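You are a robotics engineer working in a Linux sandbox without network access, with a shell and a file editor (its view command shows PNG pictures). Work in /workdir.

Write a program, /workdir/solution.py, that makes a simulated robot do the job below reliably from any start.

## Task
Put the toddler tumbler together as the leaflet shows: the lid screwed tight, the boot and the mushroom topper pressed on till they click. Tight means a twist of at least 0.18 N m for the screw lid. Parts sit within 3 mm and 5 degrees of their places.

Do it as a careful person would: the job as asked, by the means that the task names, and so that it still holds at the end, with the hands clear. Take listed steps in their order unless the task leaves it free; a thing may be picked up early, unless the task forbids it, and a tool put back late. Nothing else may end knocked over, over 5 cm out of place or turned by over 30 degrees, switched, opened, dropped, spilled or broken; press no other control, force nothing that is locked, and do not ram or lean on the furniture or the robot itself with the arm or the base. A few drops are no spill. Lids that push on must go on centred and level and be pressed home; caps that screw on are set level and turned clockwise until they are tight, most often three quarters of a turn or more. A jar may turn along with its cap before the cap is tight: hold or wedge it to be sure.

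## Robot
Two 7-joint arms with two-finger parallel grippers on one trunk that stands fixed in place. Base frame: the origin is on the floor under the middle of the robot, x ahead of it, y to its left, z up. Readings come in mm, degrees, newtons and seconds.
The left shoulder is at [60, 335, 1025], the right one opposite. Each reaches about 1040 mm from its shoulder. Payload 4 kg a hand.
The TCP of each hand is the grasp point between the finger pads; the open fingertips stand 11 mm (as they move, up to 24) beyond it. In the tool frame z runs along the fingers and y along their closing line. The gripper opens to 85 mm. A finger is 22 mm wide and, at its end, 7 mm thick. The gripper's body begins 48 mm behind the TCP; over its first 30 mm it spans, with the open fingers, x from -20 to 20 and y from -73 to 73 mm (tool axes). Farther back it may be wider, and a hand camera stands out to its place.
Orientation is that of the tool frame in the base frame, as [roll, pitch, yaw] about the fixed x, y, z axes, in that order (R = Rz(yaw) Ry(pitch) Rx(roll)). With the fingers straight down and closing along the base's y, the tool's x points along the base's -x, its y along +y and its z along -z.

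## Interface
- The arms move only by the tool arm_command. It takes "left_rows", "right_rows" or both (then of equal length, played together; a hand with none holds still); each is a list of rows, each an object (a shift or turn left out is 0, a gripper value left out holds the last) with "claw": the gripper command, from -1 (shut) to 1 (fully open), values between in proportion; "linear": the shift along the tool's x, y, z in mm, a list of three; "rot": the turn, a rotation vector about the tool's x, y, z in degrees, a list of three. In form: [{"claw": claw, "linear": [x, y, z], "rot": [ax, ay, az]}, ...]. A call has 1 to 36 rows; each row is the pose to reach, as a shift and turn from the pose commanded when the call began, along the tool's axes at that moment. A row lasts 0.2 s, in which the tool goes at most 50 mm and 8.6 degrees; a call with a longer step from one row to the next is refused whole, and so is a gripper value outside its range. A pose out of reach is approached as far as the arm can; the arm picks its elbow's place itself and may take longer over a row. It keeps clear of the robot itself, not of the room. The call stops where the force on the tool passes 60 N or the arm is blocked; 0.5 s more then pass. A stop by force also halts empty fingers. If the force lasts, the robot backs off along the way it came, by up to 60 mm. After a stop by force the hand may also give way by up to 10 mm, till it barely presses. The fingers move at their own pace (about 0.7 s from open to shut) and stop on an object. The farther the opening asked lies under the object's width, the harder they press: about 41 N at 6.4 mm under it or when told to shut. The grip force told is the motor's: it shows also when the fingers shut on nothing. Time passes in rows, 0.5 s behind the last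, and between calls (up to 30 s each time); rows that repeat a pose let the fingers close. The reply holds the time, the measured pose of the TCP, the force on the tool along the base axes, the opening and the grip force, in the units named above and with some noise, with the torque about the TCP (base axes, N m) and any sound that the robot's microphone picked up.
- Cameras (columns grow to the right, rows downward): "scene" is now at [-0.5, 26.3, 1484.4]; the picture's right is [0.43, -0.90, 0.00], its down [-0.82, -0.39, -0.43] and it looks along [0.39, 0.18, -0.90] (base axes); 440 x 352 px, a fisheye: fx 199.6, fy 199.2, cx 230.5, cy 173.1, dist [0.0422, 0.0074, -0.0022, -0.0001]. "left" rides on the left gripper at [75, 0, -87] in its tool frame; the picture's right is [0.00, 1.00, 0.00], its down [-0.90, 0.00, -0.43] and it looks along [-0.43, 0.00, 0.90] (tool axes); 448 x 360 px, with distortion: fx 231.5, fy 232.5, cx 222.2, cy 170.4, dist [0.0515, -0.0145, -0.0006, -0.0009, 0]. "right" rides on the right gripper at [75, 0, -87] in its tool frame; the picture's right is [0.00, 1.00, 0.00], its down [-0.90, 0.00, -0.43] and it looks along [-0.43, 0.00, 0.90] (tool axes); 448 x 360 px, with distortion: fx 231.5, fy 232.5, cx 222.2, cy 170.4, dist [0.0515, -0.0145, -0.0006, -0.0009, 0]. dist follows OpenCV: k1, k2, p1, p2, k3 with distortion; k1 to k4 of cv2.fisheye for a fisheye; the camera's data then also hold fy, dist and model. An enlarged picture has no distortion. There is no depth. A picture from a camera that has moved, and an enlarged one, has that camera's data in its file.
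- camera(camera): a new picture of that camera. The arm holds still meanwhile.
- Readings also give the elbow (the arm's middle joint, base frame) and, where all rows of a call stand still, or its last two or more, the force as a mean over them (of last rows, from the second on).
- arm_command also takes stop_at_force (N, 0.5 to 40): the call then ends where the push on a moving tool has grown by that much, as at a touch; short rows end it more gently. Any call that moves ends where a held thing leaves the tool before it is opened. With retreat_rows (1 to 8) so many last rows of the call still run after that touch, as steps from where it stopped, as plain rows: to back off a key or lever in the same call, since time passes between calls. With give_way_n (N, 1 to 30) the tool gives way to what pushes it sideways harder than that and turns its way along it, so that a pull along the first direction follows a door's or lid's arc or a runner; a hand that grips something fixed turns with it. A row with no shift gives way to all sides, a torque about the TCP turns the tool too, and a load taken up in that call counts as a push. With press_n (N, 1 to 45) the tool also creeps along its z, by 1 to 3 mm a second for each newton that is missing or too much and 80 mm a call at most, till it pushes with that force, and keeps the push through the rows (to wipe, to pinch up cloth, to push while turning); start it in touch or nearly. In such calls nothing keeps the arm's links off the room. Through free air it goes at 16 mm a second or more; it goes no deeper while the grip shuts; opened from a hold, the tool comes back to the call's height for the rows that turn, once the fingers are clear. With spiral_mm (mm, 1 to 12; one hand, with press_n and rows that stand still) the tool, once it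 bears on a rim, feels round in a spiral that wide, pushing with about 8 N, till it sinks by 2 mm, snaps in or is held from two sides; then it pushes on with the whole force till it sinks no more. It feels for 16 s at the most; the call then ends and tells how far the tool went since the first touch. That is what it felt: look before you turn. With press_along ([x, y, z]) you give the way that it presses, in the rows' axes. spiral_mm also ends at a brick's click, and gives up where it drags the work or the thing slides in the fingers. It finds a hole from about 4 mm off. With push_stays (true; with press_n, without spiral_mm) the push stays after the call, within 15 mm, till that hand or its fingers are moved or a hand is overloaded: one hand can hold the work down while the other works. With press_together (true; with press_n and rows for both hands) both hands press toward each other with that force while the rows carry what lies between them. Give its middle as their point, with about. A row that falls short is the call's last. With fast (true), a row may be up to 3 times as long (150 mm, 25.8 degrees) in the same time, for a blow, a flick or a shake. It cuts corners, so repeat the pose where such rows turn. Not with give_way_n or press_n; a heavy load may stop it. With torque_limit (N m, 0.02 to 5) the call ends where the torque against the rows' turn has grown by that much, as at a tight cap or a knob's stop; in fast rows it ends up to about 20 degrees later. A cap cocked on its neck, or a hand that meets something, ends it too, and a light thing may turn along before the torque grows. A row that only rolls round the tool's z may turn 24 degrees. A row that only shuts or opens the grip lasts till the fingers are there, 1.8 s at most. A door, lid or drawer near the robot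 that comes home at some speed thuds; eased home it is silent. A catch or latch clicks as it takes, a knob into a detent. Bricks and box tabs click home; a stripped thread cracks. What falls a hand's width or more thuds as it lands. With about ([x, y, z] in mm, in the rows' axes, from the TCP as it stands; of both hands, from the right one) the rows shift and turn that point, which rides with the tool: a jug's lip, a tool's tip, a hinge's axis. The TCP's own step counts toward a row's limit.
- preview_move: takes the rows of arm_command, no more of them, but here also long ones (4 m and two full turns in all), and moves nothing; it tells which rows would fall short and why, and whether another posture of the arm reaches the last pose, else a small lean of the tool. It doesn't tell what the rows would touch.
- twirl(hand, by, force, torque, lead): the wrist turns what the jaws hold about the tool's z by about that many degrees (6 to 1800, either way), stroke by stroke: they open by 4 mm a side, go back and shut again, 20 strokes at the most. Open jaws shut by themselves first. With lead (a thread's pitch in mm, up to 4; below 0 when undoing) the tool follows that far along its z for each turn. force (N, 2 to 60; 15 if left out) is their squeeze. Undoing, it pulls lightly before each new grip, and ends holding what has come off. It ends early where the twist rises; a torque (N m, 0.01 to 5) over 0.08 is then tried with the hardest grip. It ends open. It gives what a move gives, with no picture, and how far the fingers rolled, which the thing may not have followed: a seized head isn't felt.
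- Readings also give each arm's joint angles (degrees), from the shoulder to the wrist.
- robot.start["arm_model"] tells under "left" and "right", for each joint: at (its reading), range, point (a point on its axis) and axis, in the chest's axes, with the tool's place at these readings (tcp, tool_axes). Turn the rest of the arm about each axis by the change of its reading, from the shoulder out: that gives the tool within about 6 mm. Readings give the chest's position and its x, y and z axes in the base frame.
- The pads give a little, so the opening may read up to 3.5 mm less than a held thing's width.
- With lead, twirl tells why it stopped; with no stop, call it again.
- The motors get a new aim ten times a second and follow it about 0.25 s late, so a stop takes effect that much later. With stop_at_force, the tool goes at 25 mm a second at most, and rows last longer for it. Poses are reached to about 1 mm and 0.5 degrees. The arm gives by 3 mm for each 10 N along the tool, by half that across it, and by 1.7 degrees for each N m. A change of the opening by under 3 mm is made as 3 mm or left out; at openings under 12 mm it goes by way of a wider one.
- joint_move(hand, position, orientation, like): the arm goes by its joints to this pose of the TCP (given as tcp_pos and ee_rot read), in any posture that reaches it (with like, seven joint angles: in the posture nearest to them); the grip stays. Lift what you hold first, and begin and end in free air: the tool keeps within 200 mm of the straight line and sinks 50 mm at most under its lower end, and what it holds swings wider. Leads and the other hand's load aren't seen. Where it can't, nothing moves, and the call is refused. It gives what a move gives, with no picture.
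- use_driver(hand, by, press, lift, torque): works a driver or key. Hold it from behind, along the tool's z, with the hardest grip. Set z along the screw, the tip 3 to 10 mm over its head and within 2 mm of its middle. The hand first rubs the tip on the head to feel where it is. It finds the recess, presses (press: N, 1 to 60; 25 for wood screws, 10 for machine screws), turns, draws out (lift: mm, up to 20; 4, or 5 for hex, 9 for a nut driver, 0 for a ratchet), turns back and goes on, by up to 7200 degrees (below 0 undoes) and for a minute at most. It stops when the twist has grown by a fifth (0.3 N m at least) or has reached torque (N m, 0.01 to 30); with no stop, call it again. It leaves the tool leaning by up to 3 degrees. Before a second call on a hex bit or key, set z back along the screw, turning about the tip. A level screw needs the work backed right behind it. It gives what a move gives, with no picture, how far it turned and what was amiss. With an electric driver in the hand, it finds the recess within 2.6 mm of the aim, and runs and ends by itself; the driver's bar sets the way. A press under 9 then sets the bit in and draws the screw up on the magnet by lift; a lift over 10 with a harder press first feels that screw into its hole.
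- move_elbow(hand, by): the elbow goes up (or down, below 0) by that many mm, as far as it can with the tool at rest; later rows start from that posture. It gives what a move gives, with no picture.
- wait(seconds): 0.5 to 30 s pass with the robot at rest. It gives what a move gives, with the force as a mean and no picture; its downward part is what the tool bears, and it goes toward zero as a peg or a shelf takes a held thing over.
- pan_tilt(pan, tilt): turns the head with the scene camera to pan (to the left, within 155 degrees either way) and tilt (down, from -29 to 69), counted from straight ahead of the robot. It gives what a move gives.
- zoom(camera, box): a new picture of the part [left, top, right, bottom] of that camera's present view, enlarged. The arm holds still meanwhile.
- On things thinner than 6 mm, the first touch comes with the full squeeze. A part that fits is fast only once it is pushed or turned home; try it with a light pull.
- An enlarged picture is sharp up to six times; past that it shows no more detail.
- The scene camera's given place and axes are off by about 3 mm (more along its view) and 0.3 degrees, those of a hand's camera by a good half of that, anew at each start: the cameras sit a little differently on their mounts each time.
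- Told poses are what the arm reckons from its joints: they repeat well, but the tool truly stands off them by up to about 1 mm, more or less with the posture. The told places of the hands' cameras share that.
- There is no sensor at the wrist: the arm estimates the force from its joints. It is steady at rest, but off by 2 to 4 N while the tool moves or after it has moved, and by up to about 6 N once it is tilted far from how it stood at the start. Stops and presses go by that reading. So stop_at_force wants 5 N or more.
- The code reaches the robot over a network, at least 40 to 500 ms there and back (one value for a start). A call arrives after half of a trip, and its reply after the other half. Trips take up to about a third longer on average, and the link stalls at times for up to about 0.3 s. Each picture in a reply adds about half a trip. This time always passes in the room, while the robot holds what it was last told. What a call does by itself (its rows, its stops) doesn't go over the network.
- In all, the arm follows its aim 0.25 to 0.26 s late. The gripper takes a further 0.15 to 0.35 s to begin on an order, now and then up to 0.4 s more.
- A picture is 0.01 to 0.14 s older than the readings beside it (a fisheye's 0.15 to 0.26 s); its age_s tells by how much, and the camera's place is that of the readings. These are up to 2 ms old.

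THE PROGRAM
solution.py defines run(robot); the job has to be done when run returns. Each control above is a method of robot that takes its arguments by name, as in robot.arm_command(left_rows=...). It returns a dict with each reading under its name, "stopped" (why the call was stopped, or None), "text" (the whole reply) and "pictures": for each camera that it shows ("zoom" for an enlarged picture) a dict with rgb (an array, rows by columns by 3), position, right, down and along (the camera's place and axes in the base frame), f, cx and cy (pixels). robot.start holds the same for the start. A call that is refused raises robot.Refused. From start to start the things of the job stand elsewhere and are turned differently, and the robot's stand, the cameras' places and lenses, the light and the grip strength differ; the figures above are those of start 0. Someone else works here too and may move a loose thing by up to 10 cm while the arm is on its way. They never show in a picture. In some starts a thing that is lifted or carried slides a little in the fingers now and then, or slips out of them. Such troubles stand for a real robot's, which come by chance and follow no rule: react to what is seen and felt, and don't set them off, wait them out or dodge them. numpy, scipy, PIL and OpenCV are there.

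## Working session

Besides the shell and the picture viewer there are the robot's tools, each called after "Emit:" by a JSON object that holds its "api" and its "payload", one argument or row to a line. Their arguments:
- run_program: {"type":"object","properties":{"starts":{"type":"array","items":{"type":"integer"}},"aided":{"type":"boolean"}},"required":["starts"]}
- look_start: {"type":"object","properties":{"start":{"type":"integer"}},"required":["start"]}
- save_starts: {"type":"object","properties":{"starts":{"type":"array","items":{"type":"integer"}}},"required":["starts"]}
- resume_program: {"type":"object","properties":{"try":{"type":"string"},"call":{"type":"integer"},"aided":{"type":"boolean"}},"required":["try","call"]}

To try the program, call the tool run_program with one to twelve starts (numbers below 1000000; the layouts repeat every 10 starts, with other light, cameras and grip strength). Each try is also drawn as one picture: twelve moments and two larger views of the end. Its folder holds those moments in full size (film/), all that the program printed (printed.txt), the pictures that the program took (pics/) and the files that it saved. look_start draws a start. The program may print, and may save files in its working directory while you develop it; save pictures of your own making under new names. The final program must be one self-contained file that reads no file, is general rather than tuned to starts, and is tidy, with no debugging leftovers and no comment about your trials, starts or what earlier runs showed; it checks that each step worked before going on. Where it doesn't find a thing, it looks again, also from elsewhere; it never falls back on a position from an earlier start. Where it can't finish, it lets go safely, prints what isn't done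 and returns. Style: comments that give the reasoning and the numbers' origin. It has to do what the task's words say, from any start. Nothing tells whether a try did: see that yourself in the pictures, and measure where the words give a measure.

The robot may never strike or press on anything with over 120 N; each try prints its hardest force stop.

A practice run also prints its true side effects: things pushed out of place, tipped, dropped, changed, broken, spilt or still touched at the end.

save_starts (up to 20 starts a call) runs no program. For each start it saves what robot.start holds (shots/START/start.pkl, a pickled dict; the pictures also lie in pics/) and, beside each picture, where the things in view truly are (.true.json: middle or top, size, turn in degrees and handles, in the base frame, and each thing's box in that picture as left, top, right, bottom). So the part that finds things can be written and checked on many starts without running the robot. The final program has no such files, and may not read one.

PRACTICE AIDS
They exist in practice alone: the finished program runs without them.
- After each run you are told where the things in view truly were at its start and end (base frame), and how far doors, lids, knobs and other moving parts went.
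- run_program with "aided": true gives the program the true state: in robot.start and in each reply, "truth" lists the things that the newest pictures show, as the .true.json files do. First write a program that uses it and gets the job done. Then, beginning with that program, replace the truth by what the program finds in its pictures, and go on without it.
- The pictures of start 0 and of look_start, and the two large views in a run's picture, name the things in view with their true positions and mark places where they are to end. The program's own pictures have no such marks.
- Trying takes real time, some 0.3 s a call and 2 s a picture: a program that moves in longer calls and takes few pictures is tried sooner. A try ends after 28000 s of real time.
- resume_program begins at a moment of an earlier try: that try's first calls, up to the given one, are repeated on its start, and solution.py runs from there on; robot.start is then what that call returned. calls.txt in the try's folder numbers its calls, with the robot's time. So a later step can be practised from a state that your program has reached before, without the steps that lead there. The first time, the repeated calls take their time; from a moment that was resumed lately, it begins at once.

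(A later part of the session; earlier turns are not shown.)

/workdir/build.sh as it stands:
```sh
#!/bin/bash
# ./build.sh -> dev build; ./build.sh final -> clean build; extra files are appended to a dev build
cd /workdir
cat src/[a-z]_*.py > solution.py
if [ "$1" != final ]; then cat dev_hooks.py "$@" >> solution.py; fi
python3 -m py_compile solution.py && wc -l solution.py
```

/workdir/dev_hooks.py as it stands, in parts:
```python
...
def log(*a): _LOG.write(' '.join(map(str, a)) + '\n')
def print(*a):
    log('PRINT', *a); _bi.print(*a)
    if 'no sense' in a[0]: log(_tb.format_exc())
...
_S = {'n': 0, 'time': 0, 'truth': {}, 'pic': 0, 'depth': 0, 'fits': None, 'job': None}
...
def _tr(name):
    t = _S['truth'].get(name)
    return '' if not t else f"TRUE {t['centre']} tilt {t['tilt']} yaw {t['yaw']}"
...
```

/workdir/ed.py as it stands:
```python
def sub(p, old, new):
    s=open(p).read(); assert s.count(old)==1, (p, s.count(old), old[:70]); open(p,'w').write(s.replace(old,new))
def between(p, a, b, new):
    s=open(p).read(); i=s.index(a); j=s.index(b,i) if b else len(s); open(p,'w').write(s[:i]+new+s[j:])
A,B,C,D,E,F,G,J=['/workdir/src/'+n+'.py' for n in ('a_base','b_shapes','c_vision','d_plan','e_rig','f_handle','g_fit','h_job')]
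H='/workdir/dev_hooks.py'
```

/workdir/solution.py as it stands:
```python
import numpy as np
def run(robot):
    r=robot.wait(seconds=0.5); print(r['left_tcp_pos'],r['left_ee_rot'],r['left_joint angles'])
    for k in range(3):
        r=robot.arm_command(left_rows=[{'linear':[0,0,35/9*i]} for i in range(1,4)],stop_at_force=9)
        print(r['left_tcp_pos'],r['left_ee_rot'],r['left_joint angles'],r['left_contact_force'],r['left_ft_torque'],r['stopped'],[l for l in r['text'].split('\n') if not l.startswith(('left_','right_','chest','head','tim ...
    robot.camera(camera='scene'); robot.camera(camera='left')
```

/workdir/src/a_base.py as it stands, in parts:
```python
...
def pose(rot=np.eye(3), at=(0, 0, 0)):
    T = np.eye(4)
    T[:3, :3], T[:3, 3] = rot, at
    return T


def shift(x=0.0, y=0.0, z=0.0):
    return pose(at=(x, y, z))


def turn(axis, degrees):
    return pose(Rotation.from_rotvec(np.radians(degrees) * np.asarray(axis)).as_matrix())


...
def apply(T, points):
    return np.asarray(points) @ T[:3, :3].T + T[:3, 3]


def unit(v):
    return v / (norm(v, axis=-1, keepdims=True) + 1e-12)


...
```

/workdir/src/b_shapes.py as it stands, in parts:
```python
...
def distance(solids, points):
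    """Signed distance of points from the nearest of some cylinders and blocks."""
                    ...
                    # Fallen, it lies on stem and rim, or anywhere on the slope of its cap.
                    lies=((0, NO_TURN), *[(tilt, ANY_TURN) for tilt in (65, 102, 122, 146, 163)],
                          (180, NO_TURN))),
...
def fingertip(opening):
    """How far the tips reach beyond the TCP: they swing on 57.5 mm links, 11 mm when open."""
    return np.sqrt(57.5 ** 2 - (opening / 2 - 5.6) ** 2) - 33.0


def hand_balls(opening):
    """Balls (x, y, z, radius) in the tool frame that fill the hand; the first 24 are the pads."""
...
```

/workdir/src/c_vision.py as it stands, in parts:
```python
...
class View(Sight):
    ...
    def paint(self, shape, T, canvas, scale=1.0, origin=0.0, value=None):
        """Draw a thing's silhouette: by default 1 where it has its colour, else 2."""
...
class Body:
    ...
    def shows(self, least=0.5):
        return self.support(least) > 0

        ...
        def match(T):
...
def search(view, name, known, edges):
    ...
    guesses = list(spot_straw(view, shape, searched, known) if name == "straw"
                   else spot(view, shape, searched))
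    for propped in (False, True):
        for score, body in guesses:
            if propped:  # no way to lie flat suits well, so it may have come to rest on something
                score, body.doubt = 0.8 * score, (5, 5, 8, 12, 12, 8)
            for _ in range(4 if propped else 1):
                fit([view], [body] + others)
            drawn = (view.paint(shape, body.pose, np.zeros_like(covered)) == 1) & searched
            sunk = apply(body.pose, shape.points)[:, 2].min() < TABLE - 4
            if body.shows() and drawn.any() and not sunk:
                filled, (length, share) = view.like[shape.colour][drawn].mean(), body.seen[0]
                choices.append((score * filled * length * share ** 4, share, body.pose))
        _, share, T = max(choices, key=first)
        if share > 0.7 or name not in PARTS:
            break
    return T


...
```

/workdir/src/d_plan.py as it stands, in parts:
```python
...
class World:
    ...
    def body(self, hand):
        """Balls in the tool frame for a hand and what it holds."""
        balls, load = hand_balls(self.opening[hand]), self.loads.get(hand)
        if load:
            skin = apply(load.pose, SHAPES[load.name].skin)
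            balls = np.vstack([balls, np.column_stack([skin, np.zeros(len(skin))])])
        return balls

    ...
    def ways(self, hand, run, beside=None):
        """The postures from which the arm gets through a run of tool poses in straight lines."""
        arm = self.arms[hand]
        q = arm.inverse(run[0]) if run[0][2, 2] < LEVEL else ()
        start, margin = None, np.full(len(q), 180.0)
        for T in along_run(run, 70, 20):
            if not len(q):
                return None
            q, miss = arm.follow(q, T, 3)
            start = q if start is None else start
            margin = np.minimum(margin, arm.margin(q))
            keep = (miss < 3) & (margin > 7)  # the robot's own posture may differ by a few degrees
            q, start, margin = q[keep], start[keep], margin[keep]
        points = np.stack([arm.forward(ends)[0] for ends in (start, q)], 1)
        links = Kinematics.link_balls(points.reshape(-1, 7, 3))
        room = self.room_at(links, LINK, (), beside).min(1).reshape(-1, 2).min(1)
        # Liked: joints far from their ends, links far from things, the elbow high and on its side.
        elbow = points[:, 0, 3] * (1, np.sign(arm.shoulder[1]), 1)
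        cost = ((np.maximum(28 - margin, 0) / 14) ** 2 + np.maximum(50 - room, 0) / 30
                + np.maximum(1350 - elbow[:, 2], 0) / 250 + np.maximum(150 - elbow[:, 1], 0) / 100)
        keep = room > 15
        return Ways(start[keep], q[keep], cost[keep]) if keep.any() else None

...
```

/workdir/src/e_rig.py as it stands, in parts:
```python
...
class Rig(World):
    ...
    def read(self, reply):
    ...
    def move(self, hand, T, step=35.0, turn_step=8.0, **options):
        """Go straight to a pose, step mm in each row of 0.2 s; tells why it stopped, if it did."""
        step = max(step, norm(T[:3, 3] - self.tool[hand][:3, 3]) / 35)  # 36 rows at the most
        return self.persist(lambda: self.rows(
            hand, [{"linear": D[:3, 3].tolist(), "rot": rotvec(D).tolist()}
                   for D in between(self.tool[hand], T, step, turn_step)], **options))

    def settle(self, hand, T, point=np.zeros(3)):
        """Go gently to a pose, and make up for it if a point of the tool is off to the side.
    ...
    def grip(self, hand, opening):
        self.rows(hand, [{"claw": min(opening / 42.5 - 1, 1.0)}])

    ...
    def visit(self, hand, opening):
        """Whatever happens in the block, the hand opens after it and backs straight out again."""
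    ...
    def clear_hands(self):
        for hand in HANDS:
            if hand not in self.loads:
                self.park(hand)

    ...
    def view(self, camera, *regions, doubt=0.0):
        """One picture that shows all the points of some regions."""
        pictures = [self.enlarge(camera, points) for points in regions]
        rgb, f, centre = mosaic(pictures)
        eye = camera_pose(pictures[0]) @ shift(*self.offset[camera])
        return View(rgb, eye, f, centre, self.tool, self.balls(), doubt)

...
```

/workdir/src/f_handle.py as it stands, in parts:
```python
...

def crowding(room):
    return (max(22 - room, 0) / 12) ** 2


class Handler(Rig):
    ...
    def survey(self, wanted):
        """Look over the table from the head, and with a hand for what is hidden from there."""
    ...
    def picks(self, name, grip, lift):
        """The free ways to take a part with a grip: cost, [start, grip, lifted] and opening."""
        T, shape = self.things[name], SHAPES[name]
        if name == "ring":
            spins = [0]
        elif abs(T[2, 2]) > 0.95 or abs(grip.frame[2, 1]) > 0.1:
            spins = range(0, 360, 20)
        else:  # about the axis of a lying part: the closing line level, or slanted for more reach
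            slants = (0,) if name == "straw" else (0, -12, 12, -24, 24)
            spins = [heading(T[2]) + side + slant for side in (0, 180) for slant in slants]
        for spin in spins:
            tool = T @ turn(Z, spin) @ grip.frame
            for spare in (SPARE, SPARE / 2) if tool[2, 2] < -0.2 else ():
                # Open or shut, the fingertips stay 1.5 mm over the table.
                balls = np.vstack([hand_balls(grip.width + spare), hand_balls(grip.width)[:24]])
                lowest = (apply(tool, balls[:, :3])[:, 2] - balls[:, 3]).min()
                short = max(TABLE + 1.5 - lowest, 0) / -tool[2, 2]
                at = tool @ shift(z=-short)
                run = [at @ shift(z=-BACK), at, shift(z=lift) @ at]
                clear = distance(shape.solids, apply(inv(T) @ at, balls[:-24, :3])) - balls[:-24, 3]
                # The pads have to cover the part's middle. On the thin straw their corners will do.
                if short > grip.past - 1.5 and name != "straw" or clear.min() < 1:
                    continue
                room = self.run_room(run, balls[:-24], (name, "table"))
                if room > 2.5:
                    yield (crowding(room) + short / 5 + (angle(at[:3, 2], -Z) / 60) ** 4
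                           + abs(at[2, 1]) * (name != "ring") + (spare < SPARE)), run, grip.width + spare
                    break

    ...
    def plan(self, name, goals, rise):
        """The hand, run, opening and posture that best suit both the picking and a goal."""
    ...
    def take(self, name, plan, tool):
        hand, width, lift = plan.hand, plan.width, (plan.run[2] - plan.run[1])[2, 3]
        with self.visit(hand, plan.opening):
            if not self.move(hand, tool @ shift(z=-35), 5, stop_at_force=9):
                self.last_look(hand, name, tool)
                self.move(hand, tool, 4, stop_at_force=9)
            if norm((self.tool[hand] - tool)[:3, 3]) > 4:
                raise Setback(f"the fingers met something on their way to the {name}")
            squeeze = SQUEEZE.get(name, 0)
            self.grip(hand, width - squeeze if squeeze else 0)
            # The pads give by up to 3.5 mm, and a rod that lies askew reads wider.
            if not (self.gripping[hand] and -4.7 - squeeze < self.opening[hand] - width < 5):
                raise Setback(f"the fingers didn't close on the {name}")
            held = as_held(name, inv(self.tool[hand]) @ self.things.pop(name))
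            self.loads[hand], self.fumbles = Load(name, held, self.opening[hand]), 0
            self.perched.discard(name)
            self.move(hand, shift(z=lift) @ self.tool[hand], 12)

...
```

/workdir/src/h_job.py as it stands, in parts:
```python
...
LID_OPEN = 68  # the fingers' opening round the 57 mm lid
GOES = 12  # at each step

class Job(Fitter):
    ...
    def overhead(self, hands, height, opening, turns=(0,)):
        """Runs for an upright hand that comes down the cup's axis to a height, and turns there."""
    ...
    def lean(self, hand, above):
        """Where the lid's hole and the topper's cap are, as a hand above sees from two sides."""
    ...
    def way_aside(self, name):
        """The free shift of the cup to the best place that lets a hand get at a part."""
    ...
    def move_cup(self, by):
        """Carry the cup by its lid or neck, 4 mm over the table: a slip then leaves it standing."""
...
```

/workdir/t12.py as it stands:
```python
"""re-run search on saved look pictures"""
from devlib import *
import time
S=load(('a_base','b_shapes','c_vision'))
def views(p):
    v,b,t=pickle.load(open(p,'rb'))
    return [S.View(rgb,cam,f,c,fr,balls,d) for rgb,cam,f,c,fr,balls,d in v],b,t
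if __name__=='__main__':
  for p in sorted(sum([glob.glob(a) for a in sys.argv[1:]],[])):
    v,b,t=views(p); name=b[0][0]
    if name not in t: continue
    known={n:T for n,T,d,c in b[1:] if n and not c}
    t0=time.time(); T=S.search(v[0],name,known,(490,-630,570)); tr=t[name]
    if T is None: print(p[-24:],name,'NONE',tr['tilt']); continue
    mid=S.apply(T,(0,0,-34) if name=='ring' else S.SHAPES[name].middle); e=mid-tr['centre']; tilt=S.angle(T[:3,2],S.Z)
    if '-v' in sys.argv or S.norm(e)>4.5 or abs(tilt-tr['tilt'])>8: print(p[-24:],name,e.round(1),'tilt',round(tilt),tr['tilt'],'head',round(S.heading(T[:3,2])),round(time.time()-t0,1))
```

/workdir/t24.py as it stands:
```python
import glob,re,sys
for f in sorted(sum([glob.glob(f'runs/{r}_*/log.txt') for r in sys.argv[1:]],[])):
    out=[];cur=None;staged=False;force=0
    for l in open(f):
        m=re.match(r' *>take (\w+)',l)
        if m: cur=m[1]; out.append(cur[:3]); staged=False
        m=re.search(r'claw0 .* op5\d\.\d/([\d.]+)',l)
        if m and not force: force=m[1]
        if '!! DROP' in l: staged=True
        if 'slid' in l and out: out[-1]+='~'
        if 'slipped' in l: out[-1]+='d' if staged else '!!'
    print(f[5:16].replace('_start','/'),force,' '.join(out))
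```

```bash
cd /workdir && python3 - <<'E'
from ed import *
sub(B,"(65, 102, 122, 146, 163)","(65, 102, 122, 152.5, 168)")
sub(F,'''def crowding(room):''','''def held_back(tool, width, opening):
    """How far back a hand must stay for its tips, open or shut, to be 1.5 mm over the table."""
    balls = np.vstack([hand_balls(opening), hand_balls(width)])
    lowest = (apply(tool, balls[:, :3])[:, 2] - balls[:, 3]).min()
    return max(TABLE + 1.5 - lowest, 0) / -tool[2, 2]


def crowding(room):''')
sub(F,'''                # Open or shut, the fingertips stay 1.5 mm over the table.
                balls = np.vstack([hand_balls(grip.width + spare), hand_balls(grip.width)[:24]])
                lowest = (apply(tool, balls[:, :3])[:, 2] - balls[:, 3]).min()
                short = max(TABLE + 1.5 - lowest, 0) / -tool[2, 2]
                at = tool @ shift(z=-short)
                run = [at @ shift(z=-BACK), at, shift(z=lift) @ at]
                clear = distance(shape.solids, apply(inv(T) @ at, balls[:-24, :3])) - balls[:-24, 3]
''','''                opening = grip.width + spare
                balls, short = hand_balls(opening), held_back(tool, grip.width, opening)
                at = tool @ shift(z=-short)
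                run = [at @ shift(z=-BACK), at, shift(z=lift) @ at]
                clear = distance(shape.solids, apply(inv(T) @ at, balls[:, :3])) - balls[:, 3]
''')
sub(F,'''run, balls[:-24], (name, "table"))''','''run, balls, (name, "table"))''')
sub(F,'''(spare < SPARE)), run, grip.width + spare''','''(spare < SPARE)), run, opening''')
sub(F,'''        hand, width, lift = plan.hand, plan.width, (plan.run[2] - plan.run[1])[2, 3]
''','''        hand, width, lift = plan.hand, plan.width, (plan.run[2] - plan.run[1])[2, 3]
        tool = tool @ shift(z=-held_back(tool, width, plan.opening))
''')
sub(C,'''            drawn = (view.paint(shape, body.pose, np.zeros_like(covered)) == 1) & searched
            sunk = apply(body.pose, shape.points)[:, 2].min() < TABLE - 4
            if body.shows() and drawn.any() and not sunk:
''','''            drawn = (view.paint(shape, body.pose, np.zeros_like(covered)) == 1) & searched
            sunk = max(TABLE - apply(body.pose, shape.points)[:, 2].min(), 0)
            if body.shows() and drawn.any() and sunk < 4:
                # One picture tells little of the distance: a sunken thing comes up along the ray.
                ray = view.camera[:3, 3] - apply(body.pose, shape.middle)
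                body.pose = shift(*ray * sunk / max(ray[2], 50)) @ body.pose
''')
sub(D,'''            margin = np.minimum(margin, arm.margin(q))
''','''            # Within 10 degrees of straight, the elbow has as good as come to its end too.
            margin = np.minimum.reduce([margin, arm.margin(q), 2 * (np.abs(q[:, 3]) - 10)])
''')
E
./build.sh; grep -h "plan [lr]" runs/03[0-9]_*/log.txt | sed 's/.* q \[//; s/\]//' | awk '{v=$4<0?-$4:$4; if (v<45) print v}' | sort -n | tr '\n' ' '; echo; cat fk.sh; ./fk.sh 2>&1 | cut -c1-200 | tail -14
```

```text
2259 solution.py
11. 13. 13. 14. 15. 16. 17. 17. 17. 18. 21. 22. 22. 23. 23. 24. 24. 27. 27. 28. 28. 29. 29. 30. 31. 31. 31. 31. 31. 31. 32. 33. 35. 35. 36. 36. 36. 37. 37. 37. 38. 38. 38. 38. 38. 38. 40. 41. 41. 41. 42. 42. 42. 42. 43. 43. 44. 44. 44. 44. 
#!/bin/bash
cd /workdir; python3 fake.py 0 1 2 3 4 > /tmp/f1.txt 2>&1 & python3 fake.py 5 6 7 8 9 > /tmp/f2.txt 2>&1; wait; cat /tmp/f1.txt /tmp/f2.txt | grep -v "^The tumbler is" | uniq | cut -c1-260
0 boot l -20 r24 o18 3s | tumb l 65 r15 o18 1s | ring l -40 x43 r17 o18 1s | lid l -20 r37 o18 1s | stra r -15 r60 o18 2s | topp l -20 r41 o18 1s legs 69 cup [580.  30.] 17
1 tumb l 65 r53 o18 1s | ring l -40 x43 r17 o18 1s | lid l -20 r24 o18 2s | stra r -30 r60 o18 1s | topp l -20 r17 o18 1s legs 60 cup [569. 174.] 14
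2 tumb l 65 r60 o18 1s | ring l 90 x64 r60 o18 1s | lid r -20 r18 o18 1s | stra r -30 r60 o18 3s | topp r -20 r17 o18 1s legs 59 cup [565.  39.] 17
3 tumb l 65 r8 o18 1s | ring l -40 x-44 r60 o18 2s | lid l -20 r40 o18 1s | stra r -15 r60 o18 3s | topp r -20 r19 o18 1s legs 54 cup [572.  46.] 16
4 boot r -20 r28 o18 3s | tumb r -65 r60 o18 1s | ring l -55 x43 r4 o18 1s | lid r -20 r39 o18 1s | stra r -15 r60 o18 2s | topp l -20 r20 o18 1s legs 66 cup [595.  -0.] 19
5 tumb l -65 r16 o18 0s | ring l -25 x-44 r60 o18 3s | lid l -20 r51 o18 2s | stra r -15 r60 o18 2s | topp l -20 r49 o18 1s legs 54 cup [593. -51.] 13
6 tumb r 80 r34 o18 1s | ring l -40 x-44 r44 o18 2s | lid l -20 r48 o18 1s | stra l -30 r60 o18 2s | topp l -20 r60 o18 1s legs 62 cup [600.  43.] 18
7 tumb r 65 r19 o18 1s | ring l -40 x-44 r60 o18 2s | lid l -20 r55 o18 1s | stra r -30 r60 o18 2s | topp l -20 r60 o18 1s legs 54 cup [606.  10.] 15
8 tumb l 90 r36 o18 1s | ring l -25 x43 r60 o18 3s | lid l -20 r38 o18 1s | stra r -30 r60 o18 2s | topp l -20 r59 o18 1s legs 66 cup [623.  10.] 15
9 tumb r 90 r3 o18 1s | ring l -25 x44 r40 o18 3s | lid r -20 r60 o18 2s | stra r -30 r60 o18 2s | topp l -20 r59 o18 1s legs 62 cup [624.   2.] 17
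```

```bash
cd /workdir && python3 - <<'E'
from ed import *
sub(D,'''            # Within 10 degrees of straight, the elbow has as good as come to its end too.
            margin = np.minimum.reduce([margin, arm.margin(q), 2 * (np.abs(q[:, 3]) - 10)])
''','''            # An elbow within 14 degrees of straight has only 5 mm left: that is an end too.
            margin = np.minimum.reduce([margin, arm.margin(q), 1.5 * (np.abs(q[:, 3]) - 14)])
''')
sub(J,"GOES = 12","GOES = 16")
E
./build.sh; sed -n 108,116p src/d_plan.py; (python3 t12.py 'runs/039_start107/v0[2-5]?_look.pkl' 'runs/039_start101/v0[2-5]?_look.pkl' 'runs/033_start12/v0[3-5]?_look.pkl' -v 2>&1 | grep topper | cut -c9-100 | awk '{printf "%s; ", $0} END {print ""}' | sed 's/_look.pkl topper//g; s/head [-0-9]* [0-9.]*//g; s/  */ /g') ; ./fk.sh 2>&1 | cut -c1-200 | grep -vc "topp [lr]"
```

```text
2259 solution.py
        self.edges = (490.0, -600.0, 560.0)  # the table's front, right and left, till measured
        self.random = np.random.default_rng(0)
        self.setbacks = 0  # in the present step

    def whim(self, n):
        """Chance costs that grow with the setbacks, so that a new go takes another way."""
        return self.random.random(n) * min(self.setbacks, 4) / 2

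    @contextmanager
12/v033 [0.8 0.5 0.5] tilt 0 0 ; 12/v035 [-0.7 -0.6 -0.2] tilt 168 152 ; 12/v036 [-0.3 -0.3 -0.2] tilt 168 152 ; 12/v037 [-0.7 -0.2 -0.2] tilt 168 152 ; 12/v038 [-0.9 -0.1 0.1] tilt 153 152 ; 12/v039 [-0.9 0. 0.1] tilt 152 152 ; 12/v040 [-0.9 0.2 0.1] tilt 153 152 ; 12/v041 [-0.7 0.5 0.1] tilt 153 152 ; 12/v042 [-1. 0.1 0.1] tilt 153 152 ; 12/v043 [-1.1 -0.1 0.1] tilt 152 152 ; 12/v044 [-1.1 0.4 0.1] tilt 153 152 ; 12/v045 [-0.9 0.3 0.1] tilt 153 152 ; 12/v046 [-1.6 -0.5 0.1] tilt 153 152 ; 12/v047 [-1.2 -0.6 0.1] tilt 153 152 ; 12/v048 [-1.2 0.4 0.1] tilt 154 152 ; 12/v049 [-1. 0.6 0.1] tilt 152 152 ; 12/v050 [0.1 0.6 0.1] tilt 152 152 ; 12/v051 [-0.1 0.6 0.1] tilt 152 152 ; 12/v052 [-1.8 0.3 0.1] tilt 153 152 ; 12/v053 [-1.3 0.3 0.1] tilt 153 152 ; 12/v054 [-1.1 0.2 0.1] tilt 153 152 ; 12/v055 [-1.2 -0. 0.1] tilt 153 152 ; 12/v056 [-1.1 0.1 0.1] tilt 153 152 ; 12/v057 [-0.7 0. 0.1] tilt 153 152 ; 12/v058 [-1.5 -0.3 0.1] tilt 153 152 ; 12/v059 [1.9 4.6 0.1] tilt 152 152 ; 01/v026 [ 0.9 -0.4 0.5] tilt 0 0 ; 01/v028 [-0.6 0.6 0.1] tilt 153 153 ; 01/v029 [1.1 0.2 0.1] tilt 152 153 ; 01/v030 [1.5 0.2 0.1] tilt 152 153 ; 01/v032 [-0.8 0.9 0.1] tilt 152 152 ; 01/v033 [2.1 0.7 0.1] tilt 152 152 ; 07/v027 [ 1.2 -1.9 0.5] tilt 0 0 ; 07/v029 [ 0.1 -0.9 0.1] tilt 152 153 ; 07/v030 [ 0.6 -0.6 0.1] tilt 153 153 ; 07/v031 [ 0.7 -0.4 0.1] tilt 152 153 ; 07/v033 [ 0.5 -1.1 0.1] tilt 153 153 ; 07/v034 [ 0.4 -1.1 0.1] tilt 152 153 ; 07/v035 [0.9 0.1 0.1] tilt 153 153 ; 07/v037 [-0. -0.9 0.1] tilt 152 153 ; 07/v038 [ 0.1 -1.2 0.1] tilt 154 153 ; 07/v039 [ 0.9 -0.6 0.1] tilt 153 153 ; 07/v040 [ 1. -0.3 0.1] tilt 153 153 ; 07/v042 [-0. -1.9 0.1] tilt 122 122 ; 07/v043 [ 0.3 -0.6 0.1] tilt 122 122 ; 07/v045 [-1. -0.5 0.5] tilt 180 175 ; 07/v046 [-1.1 -0.7 0.5] tilt 180 175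 ; 07/v047 NONE 165; 07/v048 [-0.5 -2. 0.5] tilt 180 180 ; 07/v049 [-0.4 -2.2 0.5] tilt 180 180 ; 07/v050 [-1.1 -0.8 0.5] tilt 180 180 ; 07/v052 [-1. -1.7 0.4] tilt 65 65 ; 07/v053 [-0.3 -1.5 0.4] tilt 65 65 ; 
0
```

```bash
cd /workdir && cat > dev_force.py <<'E'

_step0 = Job.step
def step(self, name):
    if name in ('ring', 'lid', 'straw', 'topper') and not _S.get('moved' + name) and not self.loads:
        _S['moved' + name] = True
        self.survey((name, 'boot'))
        can, self.can_take = self.can_take, lambda *a, **k: True
        try:
            by = self.way_aside(name)
        finally:
            del self.can_take
        log('FORCED move', by); self.move_cup(by); self.clear_hands()
        log('FORCED after', self.things['boot'][:2, 3], _tr('boot'), _tr('tumbler'))
    _step0(self, name)
Job.step = step
_str0 = Job.straighten
def straighten(self):
    if not _S.get('leaned'):
        _S['leaned'] = True
        height = TABLE + SEAT["topper"] + 8 + fingertip(29)
        hand, run = self.go(self.overhead(HANDS, height, 47, (0, 90)), "look at the topper")
        hole, cap = self.lean(hand, run[0])
        with self.visit(hand, 47):
            self.settle(hand, pose(run[1][:3, :3], (*cap[:2], height)))
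            self.grip(hand, 23)
            tilt = shift(*hole) @ turn(unit(np.array([1, 1., 0])), 4) @ shift(*-hole) @ self.tool[hand]
            for T in (shift(z=5) @ self.tool[hand], shift(z=5) @ tilt, shift(z=1) @ tilt):
                self.move(hand, T, 2, 2)
        self.clear_hands()
    _str0(self)
Job.straighten = straighten
E
./build.sh dev_force.py
```

```text
2290 solution.py
```

Emit:
{"api": "run_program", "payload": {
  "starts": [15,18,22],
  "aided": true
}}

```text
start 15: the program ran to its end; ended at 726 s after 437 calls; force stops 0; side effects: none; picture: runs/041_start15/film.png
truly, at the start (base frame, mm): silicone boot middle [593.0, -51.0, 754.0], turned -89.0 degrees; handle ring middle [555.0, 283.0, 757.0], turned -146.0 degrees; drinking straw middle [700.0, -189.0, 840.0], turned -83.0 degrees; toddler tumbler middle [709.0, 286.0, 769.0], turned 76.0 degrees; screw lid middle [646.0, 60.0, 757.0], turned 110.0 degrees; mushroom topper middle [750.0, 53.0, 753.0], turned 45.0 degrees; straw holder middle [700.0, -189.0, 763.0], turned -83.0 degrees; wooden stand middle [690.0, 420.0, 784.0], turned -90.0 degrees
truly, at the end (base frame, mm): silicone boot middle [593.0, 44.0, 754.0], turned -89.0 degrees; handle ring middle [593.0, 44.0, 826.0], turned -1.0 degrees; drinking straw middle [594.0, 44.0, 842.0], turned -57.0 degrees; toddler tumbler middle [593.0, 44.0, 812.0], turned 148.0 degrees; screw lid middle [593.0, 44.0, 881.0], turned 96.0 degrees; mushroom topper middle [593.0, 44.0, 938.0], turned 40.0 degrees
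Setback: the tumbler slipped out of the fingers.
Setback: the ring has shifted in the fingers.
The tumbler is put together.

start 18: the program ran to its end; ended at 613 s after 379 calls; force stops 0; side effects: none; picture: runs/041_start18/film.png
truly, at the start (base frame, mm): silicone boot middle [623.0, 10.0, 754.0], turned 119.0 degrees; handle ring middle [555.0, 270.0, 757.0], turned -155.0 degrees; drinking straw middle [714.0, -169.0, 840.0], turned -94.0 degrees; toddler tumbler middle [745.0, 294.0, 769.0], turned 15.0 degrees; screw lid middle [709.0, 119.0, 757.0], turned 141.0 degrees; mushroom topper middle [816.0, 201.0, 753.0], turned 23.0 degrees; straw holder middle [714.0, -169.0, 763.0], turned -94.0 degrees
truly, at the end (base frame, mm): silicone boot middle [601.0, 105.0, 754.0], turned 118.0 degrees; handle ring middle [601.0, 105.0, 826.0], turned -1.0 degrees; drinking straw middle [601.0, 106.0, 842.0], turned -65.0 degrees; toddler tumbler middle [601.0, 105.0, 812.0], turned 167.0 degrees; screw lid middle [601.0, 105.0, 881.0], turned 142.0 degrees; mushroom topper middle [601.0, 106.0, 938.0], turned -1.0 degrees
Setback: the tumbler slipped out of the fingers.
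The tumbler is put together.

start 22: the program ran to its end; ended at 698 s after 394 calls; force stops 0; side effects: none; picture: runs/041_start22/film.png
truly, at the start (base frame, mm): silicone boot middle [565.0, 39.0, 754.0], turned 55.0 degrees; handle ring middle [781.0, 54.0, 757.0], turned 80.0 degrees; drinking straw middle [631.0, -103.0, 840.0], turned -113.0 degrees; toddler tumbler middle [692.0, 209.0, 769.0], turned 174.0 degrees; screw lid middle [714.0, -191.0, 757.0], turned -82.0 degrees; mushroom topper middle [716.0, -107.0, 753.0], turned 72.0 degrees; straw holder middle [631.0, -103.0, 763.0], turned -113.0 degrees
truly, at the end (base frame, mm): silicone boot middle [614.0, 88.0, 754.0], turned 53.0 degrees; handle ring middle [614.0, 88.0, 826.0], turned -5.0 degrees; drinking straw middle [613.0, 87.0, 842.0], turned -112.0 degrees; toddler tumbler middle [614.0, 88.0, 812.0], turned 108.0 degrees; screw lid middle [614.0, 88.0, 881.0], turned -77.0 degrees; mushroom topper middle [614.0, 88.0, 938.0], turned 122.0 degrees
Setback: the topper slipped out of the fingers.
The tumbler is put together.
```

```bash
cd /workdir && for s in 15 18 22; do grep -h "FORCED\|LEAN" runs/041_start$s/log.txt | sed 's/TRUE//g; s/ yaw [-0-9.]*//g; s/  */ /g' | tr '\n' ';' | cut -c1-900; echo; done; python3 summ.py 041 | cut -c1-420; python3 t24.py 031 039 041 | tail -30 | cut -c1-200
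```

```text
FORCED move [ -0. -50. 0.];FORCED after [ 593.6 -101.5] [593.0, -102.0, 754.0] tilt 0 [593.0, -102.0, 812.0] tilt 0;FORCED move [ 0. 50. 0.];FORCED after [593.1 -52.2] [594.0, -53.0, 754.0] tilt 0 [594.0, -53.0, 812.0] tilt 0;FORCED move [ 0. 50. 0.];FORCED after [592.7 -2.9] [592.0, -4.0, 754.0] tilt 0 [592.0, -4.0, 812.0] tilt 0;FORCED move [ 0. 50. 0.];FORCED after [594.5 45. ] [592.0, 44.0, 754.0] tilt 0 [592.0, 44.0, 812.0] tilt 0; LEAN 0.6 [0.49 0.11] true [1. 0.] [1. 1.] 0; LEAN 5.0 [ 3.43 -2.18] true [ 3. -2.] [-3. 2.] 5; LEAN 3.9 [ 2.55 -1.8 ] true [ 2. -2.] [-2. 2.] 3; LEAN 3.0 [ 2.39 -0.32] true [2. 0.] [-2. 0.] 2; LEAN 0.4 [ 0.23 -0.26] true [0. 0.] [1. 0.] 0;

FORCED move [ 0. 50. 0.];FORCED after [625.1 61.9] [623.0, 61.0, 754.0] tilt 0 [623.0, 61.0, 812.0] tilt 0;FORCED move [-25. 43.3 0. ];FORCED after [598.9 105.4] [598.0, 104.0, 754.0] tilt 0 [598.0, 104.0, 812.0] tilt 0;FORCED move [ 25. -43.3 0. ];FORCED after [626.1 62.2] [626.0, 61.0, 754.0] tilt 0 [626.0, 61.0, 812.0] tilt 0;FORCED move [-25. 43.3 0. ];FORCED after [600.7 106.6] [600.0, 105.0, 754.0] tilt 0 [600.0, 105.0, 812.0] tilt 0; LEAN 0.6 [0.26 0.44] true [0. 1.] [0. 1.] 0; LEAN 2.2 [1.64 0.8 ] true [1. 1.] [-1. 0.] 2; LEAN 0.3 [-0.01 0.27] true [0. 1.] [0. 1.] 0;

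FORCED move [50. 0. 0.];FORCED after [615.8 37.9] [614.0, 38.0, 754.0] tilt 0 [614.0, 38.0, 812.0] tilt 0;FORCED move [ 0. 50. 0.];FORCED after [614. 86.9] [614.0, 86.0, 754.0] tilt 0 [614.0, 86.0, 812.0] tilt 0;FORCED move [-25. 43.3 0. ];FORCED after [587.2 129.8] [588.0, 129.0, 754.0] tilt 0 [588.0, 129.0, 812.0] tilt 0;FORCED move [ 25. -43.3 0. ];FORCED after [613. 85.6] [614.0, 88.0, 754.0] tilt 0 [614.0, 88.0, 812.0] tilt 0; LEAN 0.7 [-0.58 0.15] true [0. 0.] [0. 0.] 0; LEAN 3.0 [ 1.42 -1.97] true [ 2. -2.] [-2. 1.] 3; LEAN 0.6 [-0.45 -0.06] true [0. 0.] [-1. -1.] 0;

041_start15 real 1253 cpu 59 sim 726.0 n 437 tw 12 [0.32, 0.51, 0.58] low
    moved tumbler [709.0, 286.0, 769.0] -> [691.0, 225.0, 769.0] 90 ; moved tumbler [691.0, 225.0, 769.0] -> [685.0, 203.0, 769.0] 90 ; moved tumbler [686.0, 200.0, 814.0] -> [780.0, 226.0, 769.0] 90 ; #35 hand): the held thing left the tool; the commanded pose is now the mea ; *the tumbler slipped out of the fingers. ; slid tumbler [-2.33 0.73 0.29] tilt 1 at [595.0, -49.0, 874.0] ; [#84 21 snap] ; #85  3 (right han
041_start18 real 1060 cpu 43 sim 613.1 n 379 tw 11 [0.34, 0.48, 0.48] low v21ring:556/0.58
    moved tumbler [744.0, 295.0, 769.0] -> [748.0, 284.0, 769.0] 90 ; #24  4 (left hand): the held thing left the tool; the commanded pose is no ; *the tumbler slipped out of the fingers. ; [#77 29 snap] ; #78  3 (left hand): the held thing left the tool; the commanded pose is no ; slid ring [-1.69 3.09 2.29] tilt 48 at [549.0, 225.0, 818.0] ; [#345 21 snap] ; LEAN 0.6 [0.26 0.44] true [0. 1.] [0. 1.] 0 ; LEAN 2.2 [1
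041_start22 real 1213 cpu 51 sim 698.1 n 394 tw 12 [0.3, 0.39, 0.57] low
    [#53 25 snap] ; #302  1 (right hand): the held thing left the tool; the commanded pose is n ; moved topper [716.0, -107.0, 753.0] -> [716.0, -108.0, 798.0] 0 ; moved topper [716.0, -108.0, 798.0] -> [716.0, -108.0, 753.0] 0 ; *the topper slipped out of the fingers. ; [#360 17 snap] ; LEAN 0.7 [-0.58  0.15] true [0. 0.] [0. 0.] 0 ; LEAN 3.0 [ 1.42 -1.97] true [ 2. -2.] [-2.  1.] 3 ; LEAN 0.6 [-0.45 -0.06] true [0.
031/20 48.5 boo tum rin~~ lid str top
031/21 50.1 tum rin lid str top!! top
031/22 39.5 tum rin lid str top
031/23 36.1 tum rin lid str top
031/24 42.5 boo tum rin lid str top!! top
031/25 37.7 tum rin~ lid str top
031/26 37.0 tum rin lid str top
031/27 35.3 tum rin lid str top
031/28 39.7 tum rin lid!! lid str top
031/29 41.3 tum tum rin~ lid~ str top
039/10 38.3 boo tum!! tum rin~ lid str top
039/10 35.8 tum rin lid str top!! top!! top
039/10 45.3 tum rin lid str top
039/10 49.7 tum rin~ lid str top
039/10 32.6 boo tum rin lid str top
039/10 42.6 tum rin lid str top
039/10 55.3 tum tum rin lid str top
039/10 50.2 tum!! tum rin lid str top!! top top top top!! top top
039/10 48.2 tum rin lid str~ top
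039/10 53.1 tum rin lid str top
039/33 47.4 tum rin~ lid str top
041/15 34.2 tum!! tum~ rin~ lid str top
041/18 43.1 tum!! tum rin~ lid str top
041/22 39.2 tum rin lid str top!! top
```

```bash
cd /workdir && python3 - <<'E'
import glob,re,numpy as np
for r in sorted(glob.glob('runs/0[234]*')):
    try: L=open(r+'/log.txt').read().split('\n')
    except: continue
    if any('RESUME' in l for l in L[:2]): continue
    for i,l in enumerate(L):
        m=re.match(r'PRINT Setback: the (\w+) slipped',l)
        if m and not any('!! DROP' in x for x in L[max(0,i-14):i]):
            mv=[x for x in L[max(0,i-14):i+12] if '!! moved '+m[1] in x]
            if mv:
                a=[np.array(eval(y)) for x in mv for y in re.findall(r'\[.*?\]',x)]
                top=max(a,key=lambda p:p[2]); 
                if m[1] in('tumbler','lid','straw','boot') : print(r[5:8],r.split('start')[1],m[1],'from',top.astype(int).tolist(),'to',a[-1].astype(int).tolist(),'d',int(np.linalg.norm((top-a[-1])[:2])))
E
```

```text
021 0 boot from [675, 21, 798] to [680, 24, 754] d 5
021 4 boot from [644, 5, 798] to [643, 5, 754] d 1
021 4 boot from [644, 4, 798] to [644, 3, 754] d 1
021 4 boot from [330, -481, 1064] to [330, -481, 1064] d 0
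021 8 tumbler from [745, 292, 769] to [758, 226, 769] d 67
021 9 lid from [580, -160, 757] to [589, -177, 757] d 19
028 6 tumbler from [855, -220, 860] to [773, -110, 808] d 137
029 21 tumbler from [788, 207, 814] to [697, 278, 769] d 115
031 28 lid from [709, 119, 803] to [713, 119, 757] d 4
032 36 tumbler from [760, 86, 933] to [716, 148, 769] d 76
032 36 tumbler from [715, 148, 769] to [762, 126, 769] d 51
032 36 tumbler from [767, 124, 814] to [741, 170, 769] d 52
032 36 tumbler from [743, 171, 769] to [751, 178, 769] d 10
033 12 lid from [761, 3, 1022] to [784, 76, 757] d 76
033 14 boot from [596, 1, 795] to [597, 1, 754] d 1
033 15 lid from [641, 34, 804] to [680, 67, 758] d 51
033 19 tumbler from [764, 0, 769] to [841, 61, 769] d 98
033 33 tumbler from [632, 50, 769] to [642, 55, 769] d 11
038 33 lid from [642, -225, 802] to [679, -185, 757] d 54
039 100 tumbler from [754, 313, 897] to [671, 251, 770] d 103
039 107 tumbler from [726, 29, 814] to [693, -45, 769] d 81
041 15 tumbler from [686, 200, 814] to [780, 226, 769] d 97
041 18 tumbler from [744, 295, 769] to [748, 284, 769] d 11
```

```bash
cd /workdir && cat src/d_plan.py; ./build.sh final; awk 'length>105 {print FILENAME": "FNR": "length}' src/*.py; python3 -m pyflakes solution.py 2>&1 | head; python3 - <<'E'
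import ast,re,collections
src=open('/workdir/solution.py').read(); t=ast.parse(src)
names=set()
for n in ast.walk(t):
    if isinstance(n,(ast.FunctionDef,ast.ClassDef)): names.add(n.name)
    if isinstance(n,ast.Name) and isinstance(n.ctx,ast.Store): names.add(n.id)
    if isinstance(n,ast.Attribute) and isinstance(n.ctx,ast.Store): names.add(n.attr)
    if isinstance(n,ast.alias): names.add(n.asname or n.name)
    if isinstance(n,ast.arg): names.add(n.arg)
print([n for n in names if len(re.findall(r'\b'+n+r'\b',src))<2])
for f in ast.walk(t):
    if isinstance(f,ast.FunctionDef):
        st={n.id for n in ast.walk(f) if isinstance(n,ast.Name) and isinstance(n.ctx,ast.Store)}|{a.arg for a in f.args.args}
        ld={n.id for n in ast.walk(f) if isinstance(n,ast.Name) and isinstance(n.ctx,ast.Load)}
        if st-ld-{'_','self'}: print(f.name,st-ld-{'_','self'})
print([f.name for f in ast.walk(t) if isinstance(f,ast.FunctionDef) and not ast.get_docstring(f) and f.end_lineno-f.lineno>7])
E
```

```text
# ---------------------------------------------------------------------------------- planning

class Kinematics:
    """One arm's chain, from the robot's own model of it. Works on many postures at once."""

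    def __init__(self, model, chest):
        self.at, self.range = np.array(model["at"]), np.array(model["range"])
        self.points = apply(chest, model["point"])
        self.axes = unit(np.array(model["axis"]) @ chest[:3, :3].T)
        tool = Rotation.from_matrix(np.array(model["tool_axes"]).T).as_matrix()
        self.tool = chest @ pose(tool, model["tcp"])
        # With all joints at zero the arm points straight up, and its axes alternate z and y.
        points, axes, tool = (a[0] for a in self.forward(np.zeros(7)))
        self.sign, self.zero_tool = np.sign(axes.sum(1)), tool[:3, :3]
        self.shoulder = np.array([*points[0, :2], points[1, 2]])
        self.upper, self.fore, self.hand = np.diff([*points[1::2, 2], tool[2, 3]])

    def forward(self, q):
        """The joints' points and axes, and the tool's pose."""
        a = np.radians(np.atleast_2d(q) - self.at)[..., None, None]
        T = np.tile(np.eye(4), (len(a), 1, 1))
        points, axes = np.empty((2, len(a), 7, 3))
        for j, (point, axis) in enumerate(zip(self.points, self.axes)):
            R, K = T[:, :3, :3], np.cross(np.eye(3), axis)
            points[:, j], axes[:, j] = R @ point + T[:, :3, 3], R @ axis
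            R[:] = R @ (np.eye(3) + np.sin(a[:, j]) * K + (1 - np.cos(a[:, j])) * (K @ K))
            T[:, :3, 3] = points[:, j] - R @ point
        return points, axes, T @ self.tool

    def follow(self, q, T, rounds=2):
        """Go to tool pose T by the least joint motion, as arm_command does; also the miss."""
        for _ in range(rounds):
            points, axes, now = self.forward(q)
            # Turns count as arcs of 300 mm, about the hand's length.
            J = np.concatenate([np.cross(axes, now[:, None, :3, 3] - points), 300 * axes], 2)
            twist = np.cross(now[:, :3, :3], T[..., :3, :3], axis=-2).sum(-1) / 2
            miss = np.hstack([T[..., :3, 3] - now[:, :3, 3], 300 * twist])
            gain = J.transpose(0, 2, 1) @ J + 10.0 ** 2 * np.eye(6)  # damped near full stretch
            q = q + np.degrees(J @ np.linalg.solve(gain, miss[..., None]))[..., 0]
        return q, norm(miss, axis=1)

    def inverse(self, T):
        """Postures for a tool pose, with the elbow up to 75 degrees to either side of the top."""
        wrist = T[:3, 3] - T[:3, 2] * self.hand - self.shoulder
        cos = (wrist @ wrist - self.upper ** 2 - self.fore ** 2) / (2 * self.upper * self.fore)
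        if abs(cos) >= 1:
            return np.zeros((0, 7))
        bend, along = np.arccos(cos), unit(wrist)
        top = unit(Z - along * along[2])
        side = np.radians(np.arange(-75, 76, 15))[:, None]
        out = np.cos(side) * top + np.sin(side) * np.cross(along, top)
        a = np.arctan2(self.fore * np.sin(bend), self.upper + self.fore * cos)
        x, z = np.sin(a) * along - np.cos(a) * out, np.cos(a) * along + np.sin(a) * out
        upper = np.stack([x, np.cross(z, x), z], 2)
        fore = upper @ turn(Y, np.degrees(bend))[:3, :3]
        hand = fore.transpose(0, 2, 1) @ T[:3, :3] @ self.zero_tool.T

        def zyz(M, s):
            return np.stack([np.arctan2(s * M[:, 1, 2], s * M[:, 0, 2]),
                             s * np.arccos(np.clip(M[:, 2, 2], -1, 1)),
                             np.arctan2(s * M[:, 2, 1], -s * M[:, 2, 0])], 1)

        q = np.vstack([np.hstack([zyz(upper, s), np.full_like(side, bend), zyz(hand, w)])
                       for s in (1, -1) for w in (1, -1)])
        q = np.degrees(q) * self.sign
        return q[self.margin(q) > 0]  # good to a few degrees: the links' offsets are left out

    def margin(self, q):
        return np.minimum(q - self.range[:, 0], self.range[:, 1] - q).min(-1)

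    @staticmethod
    def link_balls(points):
        """Centres of balls of LINK radius from the middle of the upper arm to the wrist."""
        shoulder, elbow, wrist = (points[:, j, None] for j in (1, 3, 5))
        t = np.linspace(0, 1, 6)[:, None]
        return np.hstack([elbow + (shoulder - elbow) * t[1:] * 0.7, elbow + (wrist - elbow) * t])


LEVEL = 0.03  # joint_move refuses to tip the fingers up by more than about this slope
LINK = 56.0  # the links are 92 mm thick and slightly cranked
# Keep-outs: both tables, what stands on the neighbouring one, the walls behind and on the right,
# and the robot's own shoulder plate and mast. Till the table has been looked over, the straw in
# its holder, the tallest thing within reach, might stand anywhere on it.
ROOM = {"table": [block((470, -760, 0), (1300, 2000, TABLE))],
        "unseen": [block((470, -760, 0), (1300, 2000, TABLE + 200))],
        "rest": [block((520, 640, 0), (1300, 2000, 830)),
                 block((1180, -2000, 0), (2000, 2000, 2500)),
                 block((-2000, -2000, 0), (2000, -850, 2500)),
                 block((-120, -430, 820), (140, 430, 900)), cylinder(90, 0, 1600)]}

# Ways through a run of tool poses: the postures at its start and its end, and their costs.
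Ways = namedtuple("Ways", "first last cost")
Load = namedtuple("Load", "name pose opening")  # the pose is in the tool frame


class World:
    """Where everything is, and the questions of reach and room that follow from that."""

    def __init__(self, start):
        chest = pose(np.array(start["chest axes"]).T, start["chest position"])
        self.arms = {h: Kinematics(start["arm_model"][h], chest) for h in HANDS}
        self.room = dict(ROOM)
        self.things = {}  # name: pose, for all that is not in a hand
        self.loads = {}  # hand: Load
        self.joints, self.opening = {}, {}
        self.booked = {h: [] for h in HANDS}  # postures that an arm is about to pass through
        self.edges = (490.0, -600.0, 560.0)  # the table's front, right and left, till measured
        self.random = np.random.default_rng(0)
        self.setbacks = 0  # in the present step

    def whim(self, n):
        """Chance costs that grow with the setbacks, so that a new go takes another way."""
        return self.random.random(n) * min(self.setbacks, 4) / 2

    @contextmanager
    def suppose(self, **changes):
        """Within the block, some things are taken to be at other poses, or (None) to be gone."""
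        things = self.things
        self.things = {name: T for name, T in {**things, **changes}.items() if T is not None}
        try:
            yield
        finally:
            self.things = things

    def body(self, hand):
        """Balls in the tool frame for a hand and what it holds."""
        balls, load = hand_balls(self.opening[hand]), self.loads.get(hand)
        if load:
            skin = apply(load.pose, SHAPES[load.name].skin)
            balls = np.vstack([balls, np.column_stack([skin, np.zeros(len(skin))])])
        return balls

    def arm_balls(self, hand, later=()):
        """Centres and radii of balls that fill an arm as it stands, and in later postures."""
        points, _, tools = self.arms[hand].forward([self.joints[hand], *later])
        links, balls = Kinematics.link_balls(points).reshape(-1, 3), self.body(hand)
        return (np.vstack([links] + [apply(T, balls[:, :3]) for T in tools]),
                np.concatenate([np.full(len(links), LINK)] + [balls[:, 3]] * len(tools)))

    def book(self, hand, run):
        """Keep the other arm out of the way of a run that this one is about to make."""
        q, self.booked[hand] = self.joints[hand], []
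        for T in along_run(run, 40, 30)[1:]:
            q = self.arms[hand].follow(q, T)[0]
            self.booked[hand].append(q[0])

    def room_at(self, points, radii=0.0, skip=(), beside=None):
        """Room left round balls, up to 60 mm; beside names an arm that counts as an obstacle."""
        radii = np.broadcast_to(radii, points.shape[:-1])
        fixed = [solid for name, solids in self.room.items() if name not in skip for solid in solids]
        room = np.minimum(distance(fixed, points) - radii, 60.0)
        for name, T in self.things.items():
            shape = SHAPES[name]
            near = norm(points - apply(T, shape.middle), axis=-1) - radii < shape.radius + 100
            if name not in skip and near.any():
                gap = distance(shape.solids, apply(inv(T), points[near])) - radii[near]
                room[near] = np.minimum(room[near], gap)
        if beside:
            centres, sizes = self.arm_balls(beside, self.booked[beside])
            near = ((points > centres.min(0) - 180) & (points < centres.max(0) + 180)).all(-1)
            gap = (cdist(points[near], centres) - sizes).min(1) - radii[near]
            room[near] = np.minimum(room[near], gap - 10)  # the other arm's model is coarse too
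        return room

    def hand_room(self, poses, balls, skip=(), beside=None):
        """The least room round a hand's balls at each of some tool poses."""
        poses = np.array(poses)
        points = balls[:, :3] @ poses[:, :3, :3].transpose(0, 2, 1) + poses[:, None, :3, 3]
        return self.room_at(points, balls[:, 3], skip, beside).min(1)

    def run_room(self, run, balls, skip=(), beside=None):
        """The least room round a hand's balls on the straight ways through some tool poses."""
        return self.hand_room(along_run(run, 12, 8), balls, skip, beside).min()

    def ways(self, hand, run, beside=None):
        """The postures from which the arm gets through a run of tool poses in straight lines."""
        arm = self.arms[hand]
        q = arm.inverse(run[0]) if run[0][2, 2] < LEVEL else ()
        start, margin = None, np.full(len(q), 180.0)
        for T in along_run(run, 70, 20):
            if not len(q):
                return None
            q, miss = arm.follow(q, T, 3)
            start = q if start is None else start
            # An elbow within 14 degrees of straight has only 5 mm left: that is an end too.
            margin = np.minimum.reduce([margin, arm.margin(q), 1.5 * (np.abs(q[:, 3]) - 14)])
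            keep = (miss < 3) & (margin > 7)  # the robot's own posture may differ by a few degrees
            q, start, margin = q[keep], start[keep], margin[keep]
        points = np.stack([arm.forward(ends)[0] for ends in (start, q)], 1)
        links = Kinematics.link_balls(points.reshape(-1, 7, 3))
        room = self.room_at(links, LINK, (), beside).min(1).reshape(-1, 2).min(1)
        # Liked: joints far from their ends, links far from things, the elbow high and on its side.
        elbow = points[:, 0, 3] * (1, np.sign(arm.shoulder[1]), 1)
        cost = ((np.maximum(28 - margin, 0) / 14) ** 2 + np.maximum(50 - room, 0) / 30
                + np.maximum(1350 - elbow[:, 2], 0) / 250 + np.maximum(150 - elbow[:, 1], 0) / 100)
        keep = room > 15
        return Ways(start[keep], q[keep], cost[keep]) if keep.any() else None

    def cheapest(self, options):
        """The least cost, posture included, of some (cost, hand, run); infinite if none works."""
        least = np.inf
        for cost, hand, run in sorted(options, key=first):
            ways = cost < least and self.ways(hand, run)
            least = min(least, cost + ways.cost.min()) if ways else least
        return least

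    def posture_room(self, hand, q):
        """Room round the whole arm. Tipping the hand up, or a load off the table, uses it up too."""
        points, _, tools = self.arms[hand].forward(q)
        room = np.minimum.reduce([
            self.room_at(Kinematics.link_balls(points), LINK, (), OTHER[hand]).min(1),
            self.hand_room(tools, self.body(hand), (), OTHER[hand]),
            25 + (LEVEL - tools[:, 2, 2]) * 250])
        if hand in self.loads:
            name, held, _ = self.loads[hand]
            x, y, _ = (tools @ held @ np.append(SHAPES[name].middle, 1))[:, :3].T
            front, right, left = self.edges
            room = np.minimum.reduce([room, x - front, y - right, left - y])
        return room

    def route(self, hand, goal):
        """Postures that lead to a goal by straight joint moves, if any: a lazily checked road map."""
        arm, start = self.arms[hand], self.joints[hand]
        ends = np.array([start, goal])
        end_room = np.minimum(self.posture_room(hand, ends), 25) - 3

        def free(a, b):
            # 25 mm of room on the way, or little less than the start and the goal have.
            q = np.linspace(a, b, int(np.abs(b - a).max() / 2) + 3)
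            away = np.abs(q[:, None] - ends).max(2)
            need = end_room + away * np.maximum(0.25, -end_room / 12)
            return (self.posture_room(hand, q) > np.minimum(need.min(1), 25)).all()

        if free(start, goal):
            return [goal]
        for spread in (0, 20, 40, 60):
            # Postures along the direct way, more of them at its ends: scattered, then with the
            # tool raised, and half of them drawn in toward the robot.
            line = start + np.clip(self.random.uniform(-0.4, 1.4, (120, 1)), 0, 1) * (goal - start)
            line[40:] += self.random.normal(0, spread, (80, 7)) * self.random.random((80, 1))
            tools = arm.forward(line)[2]
            tools[:, 2, 3] = np.maximum(tools[:, 2, 3], TABLE + 50) + self.random.uniform(10, 200, 120)
            tools[::2, :2, 3] += self.random.uniform((-160, -60), (20, 60), (60, 2))
            for _ in range(8):  # in small steps, as the arm may be nearly stretched
                line += np.clip(arm.follow(line, tools, 1)[0] - line, -8, 8)
            line = line[arm.margin(line) > 5]
            nodes = np.vstack([ends, line[self.posture_room(hand, line) > 28]])
            at = arm.forward(nodes)[2][:, :3, 3]
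            # Each leg costs a stop. A load is kept low, so that it can't fall far.
            toll = 20 + (np.maximum(at[:, 2] - at[:2, 2].max(), 0) / 2 if hand in self.loads else 0)
            length = cdist(nodes, nodes) + cdist(at, at) / 8 + toll
            checked = set()
            for _ in range(120):
                total, before = dijkstra(length, indices=0, return_predecessors=True)
                if np.isinf(total[1]):
                    break
                path = [1]
                while path[0]:
                    path.insert(0, before[path[0]])
                for leg in zip(path, path[1:]):
                    if leg not in checked and not free(*nodes[list(leg)]):
                        length[leg] = length[leg[::-1]] = np.inf
                        length[:, max(leg)] += 25  # its other legs are likely blocked as well
                        break
                    checked.add(leg)
                else:
                    return list(nodes[path[1:]])
        return None

2099 solution.py
src/e_rig.py: 125: 109
src/f_handle.py: 61: 110
src/f_handle.py: 276: 106
src/f_handle.py: 312: 106
src/f_handle.py: 419: 107
src/g_fit.py: 35: 107
src/g_fit.py: 84: 106
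src/h_job.py: 80: 107
src/h_job.py: 120: 106
src/h_job.py: 242: 110
python3.13: No module named pyflakes
[]
spot {'so_far'}
['__init__', '__init__', '__init__', '__init__', '__init__', 'call', 'enlarge', 'take', 'set_on', 'insert', 'install', 'match']
```

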